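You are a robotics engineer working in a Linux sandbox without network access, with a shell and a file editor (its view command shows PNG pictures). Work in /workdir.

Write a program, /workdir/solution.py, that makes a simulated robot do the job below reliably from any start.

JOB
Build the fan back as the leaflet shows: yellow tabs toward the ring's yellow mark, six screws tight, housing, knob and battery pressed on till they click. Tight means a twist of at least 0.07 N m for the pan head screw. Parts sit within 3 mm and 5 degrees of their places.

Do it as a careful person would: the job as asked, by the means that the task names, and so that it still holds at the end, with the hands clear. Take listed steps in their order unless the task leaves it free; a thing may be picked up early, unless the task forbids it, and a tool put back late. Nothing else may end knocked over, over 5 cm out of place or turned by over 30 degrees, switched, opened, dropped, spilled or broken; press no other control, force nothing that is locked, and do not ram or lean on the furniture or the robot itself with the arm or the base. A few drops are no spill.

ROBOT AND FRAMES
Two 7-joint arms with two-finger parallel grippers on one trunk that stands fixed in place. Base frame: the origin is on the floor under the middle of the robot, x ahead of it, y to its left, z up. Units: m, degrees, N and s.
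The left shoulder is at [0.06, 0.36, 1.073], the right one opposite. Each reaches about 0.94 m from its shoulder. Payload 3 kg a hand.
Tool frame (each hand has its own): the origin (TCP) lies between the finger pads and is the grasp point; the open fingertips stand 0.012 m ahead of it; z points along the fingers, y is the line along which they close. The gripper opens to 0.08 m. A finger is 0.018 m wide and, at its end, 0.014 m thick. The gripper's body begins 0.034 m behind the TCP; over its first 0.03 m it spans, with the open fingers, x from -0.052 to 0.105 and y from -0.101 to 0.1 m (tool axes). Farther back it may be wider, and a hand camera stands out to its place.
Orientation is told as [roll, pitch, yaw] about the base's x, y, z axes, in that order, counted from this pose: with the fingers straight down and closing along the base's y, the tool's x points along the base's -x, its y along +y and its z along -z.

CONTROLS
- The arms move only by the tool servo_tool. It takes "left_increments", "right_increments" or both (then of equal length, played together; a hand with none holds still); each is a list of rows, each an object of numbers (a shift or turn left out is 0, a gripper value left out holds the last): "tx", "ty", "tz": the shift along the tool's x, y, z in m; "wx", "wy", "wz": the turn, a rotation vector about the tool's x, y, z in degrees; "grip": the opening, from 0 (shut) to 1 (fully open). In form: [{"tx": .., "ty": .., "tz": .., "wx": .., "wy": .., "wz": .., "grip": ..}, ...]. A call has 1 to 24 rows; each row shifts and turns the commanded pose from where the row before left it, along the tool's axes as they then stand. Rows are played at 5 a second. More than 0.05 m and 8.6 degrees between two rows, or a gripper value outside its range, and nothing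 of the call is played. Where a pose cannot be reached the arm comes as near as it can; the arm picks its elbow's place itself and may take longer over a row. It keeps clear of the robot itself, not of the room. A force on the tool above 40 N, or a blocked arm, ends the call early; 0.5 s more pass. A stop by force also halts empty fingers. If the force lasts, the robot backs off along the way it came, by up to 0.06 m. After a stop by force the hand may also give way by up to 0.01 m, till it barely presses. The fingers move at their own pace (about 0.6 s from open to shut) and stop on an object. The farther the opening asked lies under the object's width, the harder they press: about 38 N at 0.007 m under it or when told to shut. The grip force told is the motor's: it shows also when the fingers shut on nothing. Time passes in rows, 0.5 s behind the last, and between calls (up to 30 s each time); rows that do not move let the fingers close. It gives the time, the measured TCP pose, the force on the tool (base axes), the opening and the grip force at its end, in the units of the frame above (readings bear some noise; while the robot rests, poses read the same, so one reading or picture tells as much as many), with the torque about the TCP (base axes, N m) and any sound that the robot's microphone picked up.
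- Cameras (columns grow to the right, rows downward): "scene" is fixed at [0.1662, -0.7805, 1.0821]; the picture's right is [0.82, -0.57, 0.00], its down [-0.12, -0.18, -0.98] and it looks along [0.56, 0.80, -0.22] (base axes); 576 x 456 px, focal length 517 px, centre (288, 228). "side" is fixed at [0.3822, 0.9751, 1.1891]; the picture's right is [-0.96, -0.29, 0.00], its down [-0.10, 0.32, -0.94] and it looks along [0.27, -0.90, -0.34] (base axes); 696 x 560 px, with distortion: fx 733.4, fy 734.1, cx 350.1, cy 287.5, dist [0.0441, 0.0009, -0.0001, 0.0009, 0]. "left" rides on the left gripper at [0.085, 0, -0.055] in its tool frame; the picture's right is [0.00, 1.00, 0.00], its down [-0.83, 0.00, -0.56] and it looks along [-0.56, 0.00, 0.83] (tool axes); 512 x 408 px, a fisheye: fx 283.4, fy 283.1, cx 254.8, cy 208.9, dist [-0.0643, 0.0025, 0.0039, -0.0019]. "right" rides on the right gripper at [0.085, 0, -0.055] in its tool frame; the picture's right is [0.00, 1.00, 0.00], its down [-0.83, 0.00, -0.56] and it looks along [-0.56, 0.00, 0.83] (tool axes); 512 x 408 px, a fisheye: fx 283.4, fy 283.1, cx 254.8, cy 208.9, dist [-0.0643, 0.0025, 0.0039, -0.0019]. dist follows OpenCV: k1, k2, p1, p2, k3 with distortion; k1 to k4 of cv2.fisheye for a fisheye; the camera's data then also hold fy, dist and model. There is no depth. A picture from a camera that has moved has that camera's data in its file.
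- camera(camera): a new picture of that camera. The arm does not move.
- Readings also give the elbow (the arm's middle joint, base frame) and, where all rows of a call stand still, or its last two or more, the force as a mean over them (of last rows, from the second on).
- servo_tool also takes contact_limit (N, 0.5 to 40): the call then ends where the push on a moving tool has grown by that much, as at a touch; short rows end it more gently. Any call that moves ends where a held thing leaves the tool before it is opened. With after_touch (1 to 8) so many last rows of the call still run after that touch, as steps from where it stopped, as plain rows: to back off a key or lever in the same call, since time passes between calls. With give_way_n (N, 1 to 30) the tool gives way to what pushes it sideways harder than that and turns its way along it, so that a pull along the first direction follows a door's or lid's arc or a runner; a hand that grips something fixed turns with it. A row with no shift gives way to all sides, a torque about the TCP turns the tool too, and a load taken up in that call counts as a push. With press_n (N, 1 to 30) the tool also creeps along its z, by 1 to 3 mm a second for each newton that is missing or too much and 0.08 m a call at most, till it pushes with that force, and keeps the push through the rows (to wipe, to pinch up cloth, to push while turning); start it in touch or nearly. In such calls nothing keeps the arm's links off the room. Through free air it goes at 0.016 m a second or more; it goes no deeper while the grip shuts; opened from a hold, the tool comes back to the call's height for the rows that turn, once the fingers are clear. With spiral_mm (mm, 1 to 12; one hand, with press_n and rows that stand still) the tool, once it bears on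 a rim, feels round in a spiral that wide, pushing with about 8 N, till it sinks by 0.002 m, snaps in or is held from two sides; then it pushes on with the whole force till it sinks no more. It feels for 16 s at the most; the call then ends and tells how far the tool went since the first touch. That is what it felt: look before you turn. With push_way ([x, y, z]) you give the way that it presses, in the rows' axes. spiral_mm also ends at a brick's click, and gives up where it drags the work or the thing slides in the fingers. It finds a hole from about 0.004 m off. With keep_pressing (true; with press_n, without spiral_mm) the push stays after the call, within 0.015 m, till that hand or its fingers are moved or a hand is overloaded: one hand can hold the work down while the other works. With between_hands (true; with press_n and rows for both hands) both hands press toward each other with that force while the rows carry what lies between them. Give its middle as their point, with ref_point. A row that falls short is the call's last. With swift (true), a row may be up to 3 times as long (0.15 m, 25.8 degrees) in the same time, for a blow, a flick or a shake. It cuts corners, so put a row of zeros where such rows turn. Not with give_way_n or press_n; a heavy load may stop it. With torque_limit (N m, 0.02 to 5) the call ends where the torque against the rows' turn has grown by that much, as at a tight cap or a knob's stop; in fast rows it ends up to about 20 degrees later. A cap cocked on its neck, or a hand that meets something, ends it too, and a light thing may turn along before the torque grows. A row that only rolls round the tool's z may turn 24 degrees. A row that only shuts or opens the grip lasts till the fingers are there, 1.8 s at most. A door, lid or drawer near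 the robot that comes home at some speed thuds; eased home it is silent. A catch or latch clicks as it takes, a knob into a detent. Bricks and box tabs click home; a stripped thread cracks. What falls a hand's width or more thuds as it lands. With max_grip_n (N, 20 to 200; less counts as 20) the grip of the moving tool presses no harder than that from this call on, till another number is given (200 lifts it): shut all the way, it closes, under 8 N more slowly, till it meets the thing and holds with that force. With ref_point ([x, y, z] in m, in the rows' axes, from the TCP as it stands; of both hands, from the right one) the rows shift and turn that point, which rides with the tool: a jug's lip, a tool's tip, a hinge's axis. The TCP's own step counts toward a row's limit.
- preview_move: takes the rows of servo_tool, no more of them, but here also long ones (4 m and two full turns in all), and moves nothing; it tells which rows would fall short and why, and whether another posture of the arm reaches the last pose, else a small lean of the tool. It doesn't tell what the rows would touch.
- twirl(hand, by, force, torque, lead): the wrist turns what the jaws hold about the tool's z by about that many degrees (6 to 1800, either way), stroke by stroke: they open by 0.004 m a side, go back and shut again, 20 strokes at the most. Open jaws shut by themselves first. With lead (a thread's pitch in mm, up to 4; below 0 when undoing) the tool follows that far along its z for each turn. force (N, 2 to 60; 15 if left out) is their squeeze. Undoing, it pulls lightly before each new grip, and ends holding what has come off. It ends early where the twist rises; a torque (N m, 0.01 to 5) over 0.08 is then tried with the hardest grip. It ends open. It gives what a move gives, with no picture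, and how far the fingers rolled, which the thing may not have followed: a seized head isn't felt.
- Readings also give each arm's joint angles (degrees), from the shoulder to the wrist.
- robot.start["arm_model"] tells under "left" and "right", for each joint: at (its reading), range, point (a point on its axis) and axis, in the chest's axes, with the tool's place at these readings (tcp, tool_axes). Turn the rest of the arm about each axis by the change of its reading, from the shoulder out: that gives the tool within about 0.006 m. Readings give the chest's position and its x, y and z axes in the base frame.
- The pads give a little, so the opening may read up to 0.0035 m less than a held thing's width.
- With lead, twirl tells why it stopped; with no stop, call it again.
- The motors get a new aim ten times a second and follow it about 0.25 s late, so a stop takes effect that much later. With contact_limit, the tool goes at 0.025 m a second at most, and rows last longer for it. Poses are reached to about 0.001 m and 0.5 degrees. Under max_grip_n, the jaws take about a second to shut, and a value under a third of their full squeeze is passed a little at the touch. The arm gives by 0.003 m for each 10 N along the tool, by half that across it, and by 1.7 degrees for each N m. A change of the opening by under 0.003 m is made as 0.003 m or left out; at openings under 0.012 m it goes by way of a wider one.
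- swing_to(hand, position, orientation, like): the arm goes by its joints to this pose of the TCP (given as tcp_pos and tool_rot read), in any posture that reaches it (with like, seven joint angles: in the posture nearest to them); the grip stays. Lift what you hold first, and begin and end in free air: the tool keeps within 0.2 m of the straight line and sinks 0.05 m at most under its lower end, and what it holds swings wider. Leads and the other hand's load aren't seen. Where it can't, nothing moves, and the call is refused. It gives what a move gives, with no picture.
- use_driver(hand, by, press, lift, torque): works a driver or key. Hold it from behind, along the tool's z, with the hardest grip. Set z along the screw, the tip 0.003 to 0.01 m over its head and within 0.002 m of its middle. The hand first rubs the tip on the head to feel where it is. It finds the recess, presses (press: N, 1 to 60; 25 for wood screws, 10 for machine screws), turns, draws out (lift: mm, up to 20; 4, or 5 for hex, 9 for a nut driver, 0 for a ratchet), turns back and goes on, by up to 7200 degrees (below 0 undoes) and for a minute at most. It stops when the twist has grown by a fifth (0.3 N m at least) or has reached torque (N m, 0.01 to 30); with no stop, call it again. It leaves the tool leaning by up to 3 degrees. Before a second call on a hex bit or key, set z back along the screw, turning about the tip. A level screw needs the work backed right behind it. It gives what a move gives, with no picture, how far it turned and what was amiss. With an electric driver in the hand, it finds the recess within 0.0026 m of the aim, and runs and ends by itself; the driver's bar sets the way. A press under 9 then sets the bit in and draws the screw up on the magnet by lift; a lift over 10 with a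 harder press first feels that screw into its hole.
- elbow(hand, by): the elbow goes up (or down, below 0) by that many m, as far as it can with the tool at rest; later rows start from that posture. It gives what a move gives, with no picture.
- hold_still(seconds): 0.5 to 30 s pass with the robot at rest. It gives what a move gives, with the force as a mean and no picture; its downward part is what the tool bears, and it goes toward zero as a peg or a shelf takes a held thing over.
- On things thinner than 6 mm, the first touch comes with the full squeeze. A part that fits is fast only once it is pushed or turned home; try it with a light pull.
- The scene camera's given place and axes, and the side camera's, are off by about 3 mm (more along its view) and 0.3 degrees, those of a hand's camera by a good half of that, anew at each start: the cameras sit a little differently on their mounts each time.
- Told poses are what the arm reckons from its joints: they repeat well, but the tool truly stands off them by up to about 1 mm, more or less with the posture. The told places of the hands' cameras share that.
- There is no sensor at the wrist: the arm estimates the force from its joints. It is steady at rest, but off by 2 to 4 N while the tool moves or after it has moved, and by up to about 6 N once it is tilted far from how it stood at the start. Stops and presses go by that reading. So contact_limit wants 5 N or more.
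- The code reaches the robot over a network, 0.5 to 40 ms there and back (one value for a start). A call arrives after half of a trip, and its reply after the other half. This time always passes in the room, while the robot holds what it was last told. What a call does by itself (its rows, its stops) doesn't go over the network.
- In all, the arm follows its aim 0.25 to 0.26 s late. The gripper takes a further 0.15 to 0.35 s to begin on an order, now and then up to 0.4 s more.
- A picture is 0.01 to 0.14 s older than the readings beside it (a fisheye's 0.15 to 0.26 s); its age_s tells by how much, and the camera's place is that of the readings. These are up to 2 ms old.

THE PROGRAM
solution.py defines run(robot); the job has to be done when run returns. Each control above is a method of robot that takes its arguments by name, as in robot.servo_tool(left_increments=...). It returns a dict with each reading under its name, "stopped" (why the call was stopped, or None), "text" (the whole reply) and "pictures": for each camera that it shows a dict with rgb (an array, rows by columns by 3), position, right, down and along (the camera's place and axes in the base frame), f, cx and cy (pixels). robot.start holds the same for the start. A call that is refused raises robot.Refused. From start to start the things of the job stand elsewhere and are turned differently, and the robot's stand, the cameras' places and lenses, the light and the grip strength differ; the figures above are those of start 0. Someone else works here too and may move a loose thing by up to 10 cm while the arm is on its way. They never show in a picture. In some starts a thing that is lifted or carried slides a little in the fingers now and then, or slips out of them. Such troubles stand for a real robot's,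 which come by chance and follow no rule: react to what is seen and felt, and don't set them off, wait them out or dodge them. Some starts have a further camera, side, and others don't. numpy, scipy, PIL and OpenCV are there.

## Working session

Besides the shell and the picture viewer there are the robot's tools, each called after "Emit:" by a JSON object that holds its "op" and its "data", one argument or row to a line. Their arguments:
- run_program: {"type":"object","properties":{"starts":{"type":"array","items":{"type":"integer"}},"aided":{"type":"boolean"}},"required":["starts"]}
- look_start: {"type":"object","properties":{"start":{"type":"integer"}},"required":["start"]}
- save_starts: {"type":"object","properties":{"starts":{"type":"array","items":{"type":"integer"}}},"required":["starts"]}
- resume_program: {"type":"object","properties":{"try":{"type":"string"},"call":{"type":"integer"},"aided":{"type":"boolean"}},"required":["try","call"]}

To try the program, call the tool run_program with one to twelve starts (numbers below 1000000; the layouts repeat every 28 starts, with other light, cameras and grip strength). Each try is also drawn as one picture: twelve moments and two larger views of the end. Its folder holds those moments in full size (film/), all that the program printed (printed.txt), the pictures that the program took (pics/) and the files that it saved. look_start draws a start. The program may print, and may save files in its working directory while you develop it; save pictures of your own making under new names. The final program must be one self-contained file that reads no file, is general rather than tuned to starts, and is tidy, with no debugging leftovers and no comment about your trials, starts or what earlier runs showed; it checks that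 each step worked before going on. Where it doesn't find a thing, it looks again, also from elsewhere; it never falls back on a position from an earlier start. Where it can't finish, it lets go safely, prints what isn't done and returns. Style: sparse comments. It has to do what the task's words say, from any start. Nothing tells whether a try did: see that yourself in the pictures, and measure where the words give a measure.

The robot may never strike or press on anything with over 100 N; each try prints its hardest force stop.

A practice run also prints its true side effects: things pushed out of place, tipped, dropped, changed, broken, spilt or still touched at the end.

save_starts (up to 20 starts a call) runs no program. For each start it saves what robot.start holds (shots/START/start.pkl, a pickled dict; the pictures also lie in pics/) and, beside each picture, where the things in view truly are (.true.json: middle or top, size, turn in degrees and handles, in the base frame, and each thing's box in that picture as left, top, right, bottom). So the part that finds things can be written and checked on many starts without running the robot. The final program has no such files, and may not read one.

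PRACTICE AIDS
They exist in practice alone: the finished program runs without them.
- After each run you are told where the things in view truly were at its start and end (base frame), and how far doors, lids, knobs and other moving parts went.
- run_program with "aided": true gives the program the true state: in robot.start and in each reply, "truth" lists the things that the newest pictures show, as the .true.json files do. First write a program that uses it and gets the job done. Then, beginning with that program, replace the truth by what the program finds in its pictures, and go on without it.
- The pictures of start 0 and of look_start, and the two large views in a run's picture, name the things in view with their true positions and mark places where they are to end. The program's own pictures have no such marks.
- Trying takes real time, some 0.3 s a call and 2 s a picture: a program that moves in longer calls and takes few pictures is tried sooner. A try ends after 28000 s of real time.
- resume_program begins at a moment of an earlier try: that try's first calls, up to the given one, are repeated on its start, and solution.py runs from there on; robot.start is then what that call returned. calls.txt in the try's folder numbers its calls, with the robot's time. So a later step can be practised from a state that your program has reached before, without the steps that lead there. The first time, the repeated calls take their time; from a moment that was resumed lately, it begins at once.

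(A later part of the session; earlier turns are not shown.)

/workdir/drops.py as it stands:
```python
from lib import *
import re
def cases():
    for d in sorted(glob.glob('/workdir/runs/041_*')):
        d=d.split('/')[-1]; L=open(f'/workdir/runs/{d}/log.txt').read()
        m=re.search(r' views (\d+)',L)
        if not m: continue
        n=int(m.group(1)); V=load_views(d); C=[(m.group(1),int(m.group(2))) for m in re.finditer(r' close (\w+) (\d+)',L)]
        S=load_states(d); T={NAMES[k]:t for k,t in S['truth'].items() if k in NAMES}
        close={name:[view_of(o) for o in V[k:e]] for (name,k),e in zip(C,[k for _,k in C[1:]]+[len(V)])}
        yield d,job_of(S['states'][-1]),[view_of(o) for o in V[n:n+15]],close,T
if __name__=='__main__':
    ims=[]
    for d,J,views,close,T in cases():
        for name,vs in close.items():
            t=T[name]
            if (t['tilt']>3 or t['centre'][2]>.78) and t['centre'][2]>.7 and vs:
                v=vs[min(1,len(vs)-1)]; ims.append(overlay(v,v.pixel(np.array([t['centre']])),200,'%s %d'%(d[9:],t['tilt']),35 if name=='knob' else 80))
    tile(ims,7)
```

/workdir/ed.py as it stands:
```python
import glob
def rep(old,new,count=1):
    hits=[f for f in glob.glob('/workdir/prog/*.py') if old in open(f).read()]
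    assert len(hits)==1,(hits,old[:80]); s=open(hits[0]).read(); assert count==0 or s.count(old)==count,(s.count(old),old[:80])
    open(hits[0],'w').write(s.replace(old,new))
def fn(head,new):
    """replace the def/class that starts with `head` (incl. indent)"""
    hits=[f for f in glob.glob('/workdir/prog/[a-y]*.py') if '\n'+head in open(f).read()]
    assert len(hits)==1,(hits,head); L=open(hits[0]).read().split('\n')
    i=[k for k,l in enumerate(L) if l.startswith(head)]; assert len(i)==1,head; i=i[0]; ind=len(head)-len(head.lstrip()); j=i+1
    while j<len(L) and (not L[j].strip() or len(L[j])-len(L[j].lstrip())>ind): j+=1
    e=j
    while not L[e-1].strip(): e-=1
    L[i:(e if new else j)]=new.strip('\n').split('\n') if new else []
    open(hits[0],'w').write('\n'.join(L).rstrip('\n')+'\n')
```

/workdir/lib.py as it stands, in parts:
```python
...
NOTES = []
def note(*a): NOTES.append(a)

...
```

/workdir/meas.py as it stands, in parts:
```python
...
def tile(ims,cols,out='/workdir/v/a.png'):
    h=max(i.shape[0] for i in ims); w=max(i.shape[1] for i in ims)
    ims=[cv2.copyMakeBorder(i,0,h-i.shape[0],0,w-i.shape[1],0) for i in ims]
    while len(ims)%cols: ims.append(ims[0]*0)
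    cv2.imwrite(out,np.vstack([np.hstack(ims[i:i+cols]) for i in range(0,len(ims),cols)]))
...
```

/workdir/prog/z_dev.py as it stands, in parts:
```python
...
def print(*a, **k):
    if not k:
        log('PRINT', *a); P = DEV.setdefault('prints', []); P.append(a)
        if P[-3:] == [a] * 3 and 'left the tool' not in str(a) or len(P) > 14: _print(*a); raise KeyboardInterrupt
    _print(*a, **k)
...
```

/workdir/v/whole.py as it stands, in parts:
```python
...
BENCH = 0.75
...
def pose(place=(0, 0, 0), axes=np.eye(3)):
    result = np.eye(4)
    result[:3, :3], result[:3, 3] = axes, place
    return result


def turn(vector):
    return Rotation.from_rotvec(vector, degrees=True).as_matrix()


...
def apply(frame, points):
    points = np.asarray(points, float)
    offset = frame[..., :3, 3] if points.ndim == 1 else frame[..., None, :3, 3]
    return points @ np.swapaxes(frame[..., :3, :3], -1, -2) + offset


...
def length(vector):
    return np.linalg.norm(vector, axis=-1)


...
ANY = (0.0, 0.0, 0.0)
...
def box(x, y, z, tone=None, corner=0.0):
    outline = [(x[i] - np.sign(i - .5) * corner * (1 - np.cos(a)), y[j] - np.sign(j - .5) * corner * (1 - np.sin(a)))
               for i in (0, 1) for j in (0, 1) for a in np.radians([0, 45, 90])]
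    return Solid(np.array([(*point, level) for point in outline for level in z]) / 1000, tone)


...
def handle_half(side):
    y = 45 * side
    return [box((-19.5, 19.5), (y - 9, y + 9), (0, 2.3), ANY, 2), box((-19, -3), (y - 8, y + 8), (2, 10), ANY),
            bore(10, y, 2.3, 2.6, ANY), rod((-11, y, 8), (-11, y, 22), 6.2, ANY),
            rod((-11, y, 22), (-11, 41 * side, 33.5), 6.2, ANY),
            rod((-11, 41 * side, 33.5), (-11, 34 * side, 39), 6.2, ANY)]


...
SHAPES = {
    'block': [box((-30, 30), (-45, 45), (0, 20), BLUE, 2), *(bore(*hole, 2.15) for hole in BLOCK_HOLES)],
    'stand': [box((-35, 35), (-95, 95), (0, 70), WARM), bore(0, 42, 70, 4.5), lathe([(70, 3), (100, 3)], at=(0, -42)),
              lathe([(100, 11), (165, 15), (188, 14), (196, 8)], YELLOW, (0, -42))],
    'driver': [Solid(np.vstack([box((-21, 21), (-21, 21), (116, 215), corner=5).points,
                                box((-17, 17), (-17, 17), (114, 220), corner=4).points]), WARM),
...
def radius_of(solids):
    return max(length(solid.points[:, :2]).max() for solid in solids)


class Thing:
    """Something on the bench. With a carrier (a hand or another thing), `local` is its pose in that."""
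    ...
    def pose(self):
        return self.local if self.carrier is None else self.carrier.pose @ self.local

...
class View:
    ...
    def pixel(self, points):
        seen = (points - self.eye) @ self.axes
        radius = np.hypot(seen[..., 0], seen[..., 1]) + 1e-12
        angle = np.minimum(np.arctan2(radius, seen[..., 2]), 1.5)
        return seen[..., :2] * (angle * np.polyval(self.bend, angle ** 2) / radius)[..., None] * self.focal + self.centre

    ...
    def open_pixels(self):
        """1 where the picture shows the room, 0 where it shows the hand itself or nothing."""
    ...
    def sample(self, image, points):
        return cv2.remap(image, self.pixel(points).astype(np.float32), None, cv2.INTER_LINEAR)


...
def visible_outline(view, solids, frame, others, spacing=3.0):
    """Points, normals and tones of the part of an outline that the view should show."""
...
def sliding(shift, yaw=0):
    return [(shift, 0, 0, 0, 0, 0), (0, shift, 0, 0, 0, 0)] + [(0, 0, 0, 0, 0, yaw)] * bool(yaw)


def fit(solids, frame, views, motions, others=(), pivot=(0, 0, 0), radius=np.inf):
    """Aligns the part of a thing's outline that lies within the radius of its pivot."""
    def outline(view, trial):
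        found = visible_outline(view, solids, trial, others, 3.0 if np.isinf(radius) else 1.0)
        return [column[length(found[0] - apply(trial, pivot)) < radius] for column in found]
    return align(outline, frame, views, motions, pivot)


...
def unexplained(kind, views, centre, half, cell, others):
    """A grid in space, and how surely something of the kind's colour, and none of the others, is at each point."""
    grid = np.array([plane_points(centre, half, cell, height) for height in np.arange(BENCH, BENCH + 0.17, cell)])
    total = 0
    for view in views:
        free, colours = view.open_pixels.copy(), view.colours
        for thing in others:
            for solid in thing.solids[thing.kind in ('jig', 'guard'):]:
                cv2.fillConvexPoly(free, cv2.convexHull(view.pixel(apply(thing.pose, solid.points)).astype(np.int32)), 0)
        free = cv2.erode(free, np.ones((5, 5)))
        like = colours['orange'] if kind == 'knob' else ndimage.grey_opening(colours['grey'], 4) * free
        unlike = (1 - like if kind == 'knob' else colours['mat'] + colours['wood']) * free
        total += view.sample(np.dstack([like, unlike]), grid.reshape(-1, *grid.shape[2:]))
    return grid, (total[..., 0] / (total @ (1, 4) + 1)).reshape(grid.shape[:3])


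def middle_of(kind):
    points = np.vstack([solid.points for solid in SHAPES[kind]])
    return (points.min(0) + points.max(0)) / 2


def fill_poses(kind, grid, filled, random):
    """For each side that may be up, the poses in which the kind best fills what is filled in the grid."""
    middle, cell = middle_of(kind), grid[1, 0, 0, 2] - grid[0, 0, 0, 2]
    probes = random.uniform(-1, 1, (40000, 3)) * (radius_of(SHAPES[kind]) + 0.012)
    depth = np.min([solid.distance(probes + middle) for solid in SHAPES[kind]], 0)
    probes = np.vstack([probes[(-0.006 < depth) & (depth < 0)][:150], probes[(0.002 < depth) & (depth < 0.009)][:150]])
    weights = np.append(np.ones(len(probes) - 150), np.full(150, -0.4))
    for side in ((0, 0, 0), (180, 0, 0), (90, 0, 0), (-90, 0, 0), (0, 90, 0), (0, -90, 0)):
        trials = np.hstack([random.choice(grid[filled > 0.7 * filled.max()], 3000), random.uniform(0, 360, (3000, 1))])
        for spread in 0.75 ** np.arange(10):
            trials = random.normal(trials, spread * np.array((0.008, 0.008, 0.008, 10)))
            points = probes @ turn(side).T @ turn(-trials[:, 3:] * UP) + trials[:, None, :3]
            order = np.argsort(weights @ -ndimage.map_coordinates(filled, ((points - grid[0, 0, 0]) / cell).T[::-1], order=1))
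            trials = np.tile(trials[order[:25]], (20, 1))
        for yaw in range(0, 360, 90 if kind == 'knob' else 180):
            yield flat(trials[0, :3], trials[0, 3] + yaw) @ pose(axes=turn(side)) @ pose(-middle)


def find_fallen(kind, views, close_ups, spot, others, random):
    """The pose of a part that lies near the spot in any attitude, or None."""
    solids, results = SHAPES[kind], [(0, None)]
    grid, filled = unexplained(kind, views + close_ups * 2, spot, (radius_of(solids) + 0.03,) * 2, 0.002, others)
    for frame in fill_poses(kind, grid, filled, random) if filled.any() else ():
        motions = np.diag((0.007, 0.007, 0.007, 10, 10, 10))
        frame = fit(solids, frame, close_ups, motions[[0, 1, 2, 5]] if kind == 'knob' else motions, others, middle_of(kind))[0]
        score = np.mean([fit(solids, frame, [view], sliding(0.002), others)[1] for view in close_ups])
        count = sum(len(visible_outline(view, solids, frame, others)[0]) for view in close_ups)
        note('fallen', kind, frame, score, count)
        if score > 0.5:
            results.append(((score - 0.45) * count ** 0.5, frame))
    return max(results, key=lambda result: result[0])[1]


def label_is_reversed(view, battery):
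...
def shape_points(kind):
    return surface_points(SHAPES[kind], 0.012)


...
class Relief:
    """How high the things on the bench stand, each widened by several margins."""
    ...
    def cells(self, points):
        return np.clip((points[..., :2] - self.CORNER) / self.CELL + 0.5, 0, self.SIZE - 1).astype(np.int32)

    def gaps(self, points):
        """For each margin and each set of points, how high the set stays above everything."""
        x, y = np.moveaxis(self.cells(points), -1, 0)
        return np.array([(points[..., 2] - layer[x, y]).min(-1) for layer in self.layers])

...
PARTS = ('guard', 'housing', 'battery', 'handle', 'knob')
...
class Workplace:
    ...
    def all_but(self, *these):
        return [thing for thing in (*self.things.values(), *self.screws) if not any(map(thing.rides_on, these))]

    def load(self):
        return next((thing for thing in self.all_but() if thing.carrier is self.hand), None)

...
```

View /workdir/v/a.png

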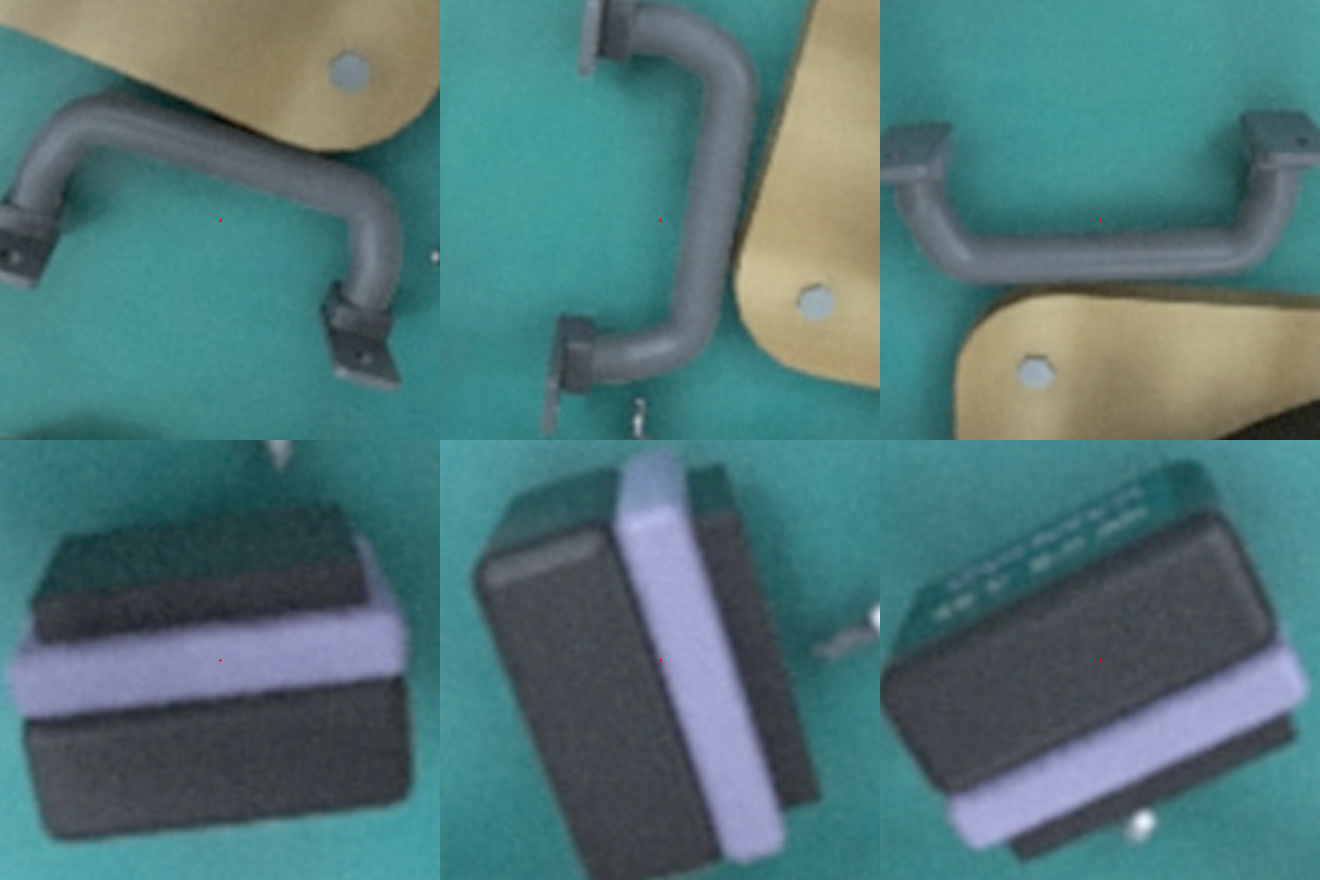

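```bash
cd /workdir && export OMP_NUM_THREADS=1 OPENBLAS_NUM_THREADS=1; cat > e1.py <<'E'
from ed import *
rep("box((-19.5, 19.5), (y - 9, y + 9), (0, 2.3), ANY, 2), box((-19, -3), (y - 8, y + 8), (2, 10), ANY),","box((-18.3, 19.5), (y - 9, y + 9), (0, 2.3), ANY, 2), box((-18.3, -3.5), (y - 7.5, y + 7.5), (2, 10), ANY),")
rep("""    return grid, (total[..., 0] / (total @ (1, 4) + 1)).reshape(grid.shape[:3])
""","""    relief = Relief(others)
    above = grid[..., 2] >= relief.layers[1][tuple(np.moveaxis(relief.cells(grid[0]), -1, 0))]
    return grid, (total[..., 0] / (total @ (1, 4) + 1)).reshape(above.shape) * above
""")
rep("""        like = colours['orange'] if kind == 'knob' else ndimage.grey_opening(colours['grey'], 4) * free
        unlike = (1 - like if kind == 'knob' else colours['mat'] + colours['wood']) * free
        total += view.sample(np.dstack([like, unlike]), grid.reshape(-1, *grid.shape[2:]))
""","""        like = ndimage.grey_opening(colours['orange' if kind == 'knob' else 'grey'], 4)
        unlike = 1 - like if kind == 'knob' else colours['mat'] + colours['wood']
        total += view.sample(np.dstack([like * free, unlike * free]), grid.reshape(-1, *grid.shape[2:]))
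""")
rep("""    total = 0
    for view in views:
        free, colours = view.open_pixels.copy(), view.colours
        for thing in others:
            for solid in thing.solids[thing.kind in ('jig', 'guard'):]:
                cv2.fillConvexPoly(free, cv2.convexHull(view.pixel(apply(thing.pose, solid.points)).astype(np.int32)), 0)
""","""    alike = [thing for thing in others if kind != 'knob' or thing.kind in ('driver', 'stand', 'backdrop')]
    total = 0
    for view in views:
        free, colours = view.open_pixels.copy(), view.colours
        for thing in alike:
            for solid in thing.solids[thing.kind in ('jig', 'guard'):]:
                cv2.fillConvexPoly(free, cv2.convexHull(view.pixel(apply(thing.pose, solid.points)).astype(np.int32)), 0)
""")
fn('def find_fallen(','''
def find_fallen(kind, views, close_ups, spot, others, random):
    """The pose of a part that lies near the spot in any attitude, or None."""
    solids, results, motions = SHAPES[kind], [(0, None)], np.diag((0.006, 0.006, 0.006, 10, 10, 10))
    grid, filled = unexplained(kind, views + close_ups * 2, spot, (radius_of(solids) + 0.03,) * 2, 0.002, others)
    for frame in fill_poses(kind, grid, filled, random) if filled.any() else ():
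        for allowed, doubt in ((motions[[0, 1, 2, 5]], 0.45), (motions, 0.49)):
            frame = fit(solids, frame, close_ups, allowed, others, middle_of(kind))[0]
            score = np.mean([fit(solids, frame, [view], sliding(0.002), others)[1] for view in close_ups])
            count = sum(len(visible_outline(view, solids, frame, others)[0]) for view in close_ups)
            note('fallen', kind, frame, score, count, (score - doubt) * count ** 0.5)
            if score > doubt + 0.05:
                results.append(((score - doubt) * count ** 0.5, frame))
    return max(results, key=lambda result: result[0])[1]
''')
E
python3 e1.py; cat > t40.py <<'E'
from drops import *
rng=np.random.default_rng(0); ims=[]
for n,(d,J,views,close,T) in enumerate(cases()):
    if n%2!=int(sys.argv[1]): continue
    for name in PARTS[1:]:
        vs=close.get(name); t=T[name]; c=np.array(t['centre'])
        if c[2]<.7 or not vs or name in J.things: continue
        t0=time.time(); NOTES.clear()
        f=find_fallen(name,views,vs,c+(.008,-.006,0),J.all_but(),rng)
        tl=lambda f:int(np.degrees(np.arccos(np.clip(f[2,2],-1,1))))
        R=sorted([(q,s,k,tl(g)) for _,_,g,s,k,q in NOTES],reverse=True); R=R[:1]+[r for r in R if abs(r[3]-R[0][3])>40][:1]
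        print(d[9:],name,'tilt',t['tilt'],None if f is None else (tl(f),((c-apply(f,middle_of(name)))*1000).round().astype(int).tolist()),' '.join('%.1f:%.2f/%d/t%d'%r for r in R),'%.0fs'%(time.time()-t0),flush=True)
        if f is not None: J.things[name]=Thing(name,f)
    pickle.dump({k:J[k].pose for k in PARTS[1:] if k in J.things},open(f'v/fallen{d[9:]}.pkl','wb'))
E
(timeout 560 python3 t40.py 0 > v/o0.txt 2>&1 &  timeout 560 python3 t40.py 1 > v/o1.txt 2>&1; wait); sort -k2,2 v/o0.txt v/o1.txt
```

```text
13 battery tilt 0 (0, [0, 1, 0]) 4.6:0.70/345/t0 4.0:0.61/595/t180 12s
15 battery tilt 0 (0, [0, 0, -1]) 4.8:0.70/371/t0 3.8:0.60/629/t180 12s
19 battery tilt 0 (0, [1, 0, 0]) 3.7:0.65/342/t0 2.9:0.57/610/t180 12s
5 battery tilt 90 (90, [0, 1, 2]) 4.6:0.71/426/t90 1.2:0.50/620/t180 11s
1 handle tilt 0 (0, [2, 2, -2]) 4.2:0.68/354/t0 1.2:0.55/376/t76 13s
11 handle tilt 91 (89, [-2, 4, 20]) 2.8:0.58/474/t89 0.9:0.49/427/t0 15s
15 handle tilt 81 (89, [-1, 1, -2]) 2.7:0.57/520/t89 1.0:0.51/322/t0 14s
17 handle tilt 91 (93, [1, -1, -1]) 3.4:0.64/502/t93 1.6:0.53/448/t0 15s
18 handle tilt 91 (95, [1, 1, -3]) 3.1:0.63/523/t95 0.3:0.46/559/t179 14s
19 handle tilt 91 (89, [1, -3, -3]) 3.5:0.60/529/t89 1.1:0.49/561/t180 14s
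5 handle tilt 109 (89, [1, -5, 23]) 1.3:0.51/433/t89 0.4:0.47/479/t0 15s
1 housing tilt 0 (0, [0, 1, 1]) 6.9:0.66/1064/t0 1.9:0.52/690/t180 18s
11 housing tilt 0 (0, [1, 0, 1]) 7.8:0.69/1031/t0 2.1:0.53/683/t179 18s
13 housing tilt 179 (180, [0, -1, 1]) 6.8:0.71/677/t180 0.5:0.47/651/t89 19s
15 housing tilt 19 (18, [1, 1, 1]) 6.6:0.70/988/t18 1.5:0.55/705/t165 18s
17 housing tilt 0 (0, [0, 0, 0]) 6.4:0.65/1004/t0 3.1:0.57/692/t180 18s
18 housing tilt 0 (0, [-1, 1, -1]) 7.0:0.68/887/t0 3.2:0.58/617/t179 17s
19 housing tilt 5 (5, [0, 0, -1]) 5.6:0.67/927/t5 2.7:0.60/625/t170 17s
3 housing tilt 12 (0, [0, 1, 1]) 1.6:0.50/958/t0 0.4:0.50/673/t169 17s
5 housing tilt 0 (0, [1, 0, 0]) 7.7:0.69/1021/t0 3.2:0.58/655/t180 17s
11 knob tilt 180 (0, [-1, 2, 0]) 4.4:0.87/109/t0 4.3:0.82/135/t179 11s
15 knob tilt 0 (0, [1, 0, 0]) 4.8:0.89/117/t0 3.3:0.72/147/t179 12s
17 knob tilt 180 (180, [0, 0, 0]) 4.6:0.84/142/t180 4.5:0.87/114/t0 12s
18 knob tilt 90 (89, [1, -1, 0]) 3.9:0.82/111/t89 3.3:0.82/102/t13 12s
19 knob tilt 180 (179, [0, 0, -1]) 5.0:0.87/141/t179 4.7:0.89/114/t0 12s
3 knob tilt 161 (165, [-2, -1, 1]) 2.7:0.73/127/t165 2.5:0.74/102/t11 11s
5 knob tilt 90 (89, [0, 1, 0]) 4.3:0.84/122/t89 2.6:0.69/114/t0 11s
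```

```bash
cd /workdir && export OMP_NUM_THREADS=1 OPENBLAS_NUM_THREADS=1; cat > e1.py <<'E'
from ed import *
rep("""def fill_poses(""","""def sides_of(kind):
    \"\"\"The turns that bring a part from upright to each of the sides it can rest on.\"\"\"
    if kind == 'handle':
        return turn([(0, angle, 0) for angle in (0, -91, 122)])
    return turn([(0, 0, 0), (180, 0, 0), (90, 0, 0), (-90, 0, 0), (0, 90, 0), (0, -90, 0)])


def fill_poses(""")
rep("for side in ((0, 0, 0), (180, 0, 0), (90, 0, 0), (-90, 0, 0), (0, 90, 0), (0, -90, 0)):","for side in sides_of(kind):")
rep("probes @ turn(side).T @","probes @ side.T @")
rep("pose(axes=turn(side)) @ pose(-middle)","pose(axes=side) @ pose(-middle)")
rep("""            note('fallen', kind, frame, score, count, (score - doubt) * count ** 0.5)
            if score > doubt + 0.05:
                results.append(((score - doubt) * count ** 0.5, frame))
""","""            if score > doubt + 0.03 and relief.gaps(apply(frame, shape_points(kind)))[3] < 0.008 \\
                    and apply(frame, shape_points(kind))[:, 2].min() > BENCH - 0.005:
                results.append(((score - doubt) * count ** (1 if kind == 'knob' else 0.3), frame))
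                note('fallen', kind, frame, score, count, results[-1][0])
""")
rep("""    solids, results, motions = SHAPES[kind], [(0, None)], np.diag((0.006, 0.006, 0.006, 10, 10, 10))
""","""    solids, relief, results = SHAPES[kind], Relief(others), [(0, None)]
    motions = np.diag((0.006, 0.006, 0.006, 10, 10, 10))
""")
E
python3 e1.py; (timeout 560 python3 t40.py 0 > v/o0.txt 2>&1 &  timeout 560 python3 t40.py 1 > v/o1.txt 2>&1; wait); sort -k2,2 v/o0.txt v/o1.txt | grep "handle\|knob\|3 hous"
cat > t42.py <<'E'
from drops import *
ims=[]
for d,J,views,close,T in cases():
    P=pickle.load(open(f'v/fallen{d[9:]}.pkl','rb')); out=[]
    for name in PARTS[1:]:
        c=np.array(T[name]['centre'])
        if c[2]<.7: continue
        others=[t for t in J.all_but() if t.kind not in PARTS[1:]]+[Thing(k,f) for k,f in P.items() if k!=name]
        t0=time.time(); g,F=unexplained(name,views,J['jig'].place,(.45,.7),.005,others)
        A=ndimage.gaussian_filter((F>.65).any(0)*1.*~J.foreign,radius_of(SHAPES[name])/.01); B=A.copy(); r=[]
        for _ in range(3):
            k=np.unravel_index(A.argmax(),A.shape); p=g[0][k]; r.append('%.2f/%d'%(A[k],length((p-c)[:2])*1000)); A[length(g[0]-p)<.07]=0
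        out.append(name[:3]+' '+' '.join(r[:2]))
        if name=='handle': ims.append(cv2.cvtColor(np.uint8(F.max(0)*255).T[::-1,::-1],8))
    print(d[9:],' | '.join(out),'%.0fs'%(time.time()-t0))
tile(ims,5)
E
python3 t42.py
```

```text
1 handle tilt 0 (0, [2, 2, -2]) 1.3:0.68/354/t0 0.3:0.50/410/t91 7s
11 handle tilt 91 (91, [-2, 3, -3]) 0.8:0.57/524/t91 8s
15 handle tilt 81 (91, [0, 1, -5]) 0.9:0.59/527/t91 7s
17 handle tilt 91 (91, [2, -1, -2]) 1.1:0.62/498/t91 7s
18 handle tilt 91 (95, [1, 1, -3]) 0.9:0.63/520/t95 7s
19 handle tilt 91 (91, [1, -2, -3]) 1.1:0.61/521/t91 0.2:0.49/501/t0 8s
5 handle tilt 109 (122, [2, -9, 15]) 0.3:0.50/486/t122 8s
13 housing tilt 179 (179, [0, -1, 1]) 1.8:0.71/677/t179 18s
3 housing tilt 12 (14, [-1, 0, 1]) 0.5:0.56/1011/t14 16s
11 knob tilt 180 (180, [-1, 2, 0]) 50.4:0.82/135/t180 46.3:0.87/110/t0 11s
15 knob tilt 0 (0, [1, 0, 0]) 52.2:0.90/117/t0 40.2:0.72/147/t180 10s
17 knob tilt 180 (180, [0, 0, 0]) 55.4:0.84/143/t180 48.5:0.88/114/t0 11s
18 knob tilt 90 (92, [1, -1, 1]) 39.9:0.79/132/t92 32.5:0.81/102/t10 11s
19 knob tilt 180 (179, [0, 0, -1]) 59.3:0.87/141/t179 50.8:0.90/114/t0 11s
3 knob tilt 161 (164, [-2, -1, 1]) 31.5:0.72/136/t164 30.1:0.76/110/t18 10s
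5 knob tilt 90 (89, [0, 1, 0]) 47.2:0.84/122/t89 29.3:0.71/114/t0 11s
1 hou 0.81/614 0.79/655 | bat 0.94/865 0.93/357 | han 0.82/763 0.81/659 | kno 0.56/3 0.00/880 1s
11 hou 0.80/578 0.75/662 | bat 0.95/839 0.93/354 | han 0.81/747 0.77/692 | kno 0.70/3 0.00/624 1s
13 hou 0.91/411 0.88/876 | bat 0.99/533 0.98/855 | han 0.93/262 0.89/838 2s
15 hou 0.76/566 0.64/1 | bat 0.93/472 0.73/2 | han 0.78/671 0.36/650 | kno 0.71/1 0.00/611 2s
17 hou 0.88/831 0.85/471 | bat 0.98/708 0.98/587 | han 0.89/767 0.87/416 | kno 0.72/0 0.00/654 2s
18 hou 0.96/443 0.89/877 | bat 1.00/538 0.98/888 | han 0.97/362 0.90/735 | kno 0.66/0 0.00/989 1s
19 hou 0.87/428 0.87/884 | bat 0.99/560 0.98/571 | han 0.89/460 0.88/788 | kno 0.42/2 0.00/549 1s
3 hou 1.00/530 0.90/500 | bat 1.00/574 0.98/571 | han 1.00/310 0.91/280 | kno 0.89/0 0.00/779 1s
5 hou 1.00/383 0.92/401 | bat 1.00/567 0.99/579 | han 1.00/476 0.93/517 | kno 0.61/1 0.00/557 1s
```

View /workdir/v/a.png

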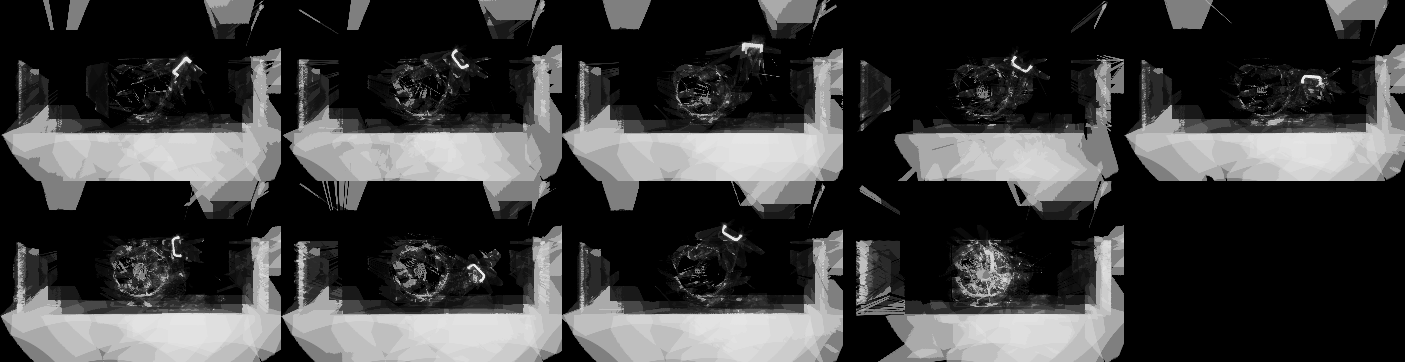

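```bash
cd /workdir && wc prog/* && ls
```

```text
   281   1456  10840 prog/a_geom.py
    61    342   3190 prog/b_view.py
   399   2778  22124 prog/b_wsight.py
   198   1010   9300 prog/c_arm.py
   224   1786  13154 prog/d_plan.py
   330   1992  18017 prog/e_work.py
   549   2804  27088 prog/f_job.py
    87    886   7120 prog/z_dev.py
  2129  13054 110833 total
at.py
build.py
drops.py
dry.py
e1.py
ed.py
ev.py
exp
keep
lg
lgs
lib.py
m1.py
meas.py
mont.py
pics
prog
pv.py
runs
shots
solution.py
src
start0
sv.py
t1.py
t10.py
t11.py
t12.py
t13.py
t14.py
t15.py
t16.py
t17.py
t18.py
t19.py
t2.py
t20.py
t21.py
t22.py
t23.py
t24.py
t25.py
t26.py
t27.py
t28.py
t3.py
t30.py
t31.py
t32.py
t33.py
t34.py
t35.py
t36.py
t37.py
t38.py
t39.py
t4.py
t40.py
t41.py
t42.py
t5.py
t6.py
t7.py
t8.py
t9.py
tr.py
v
w.py
```

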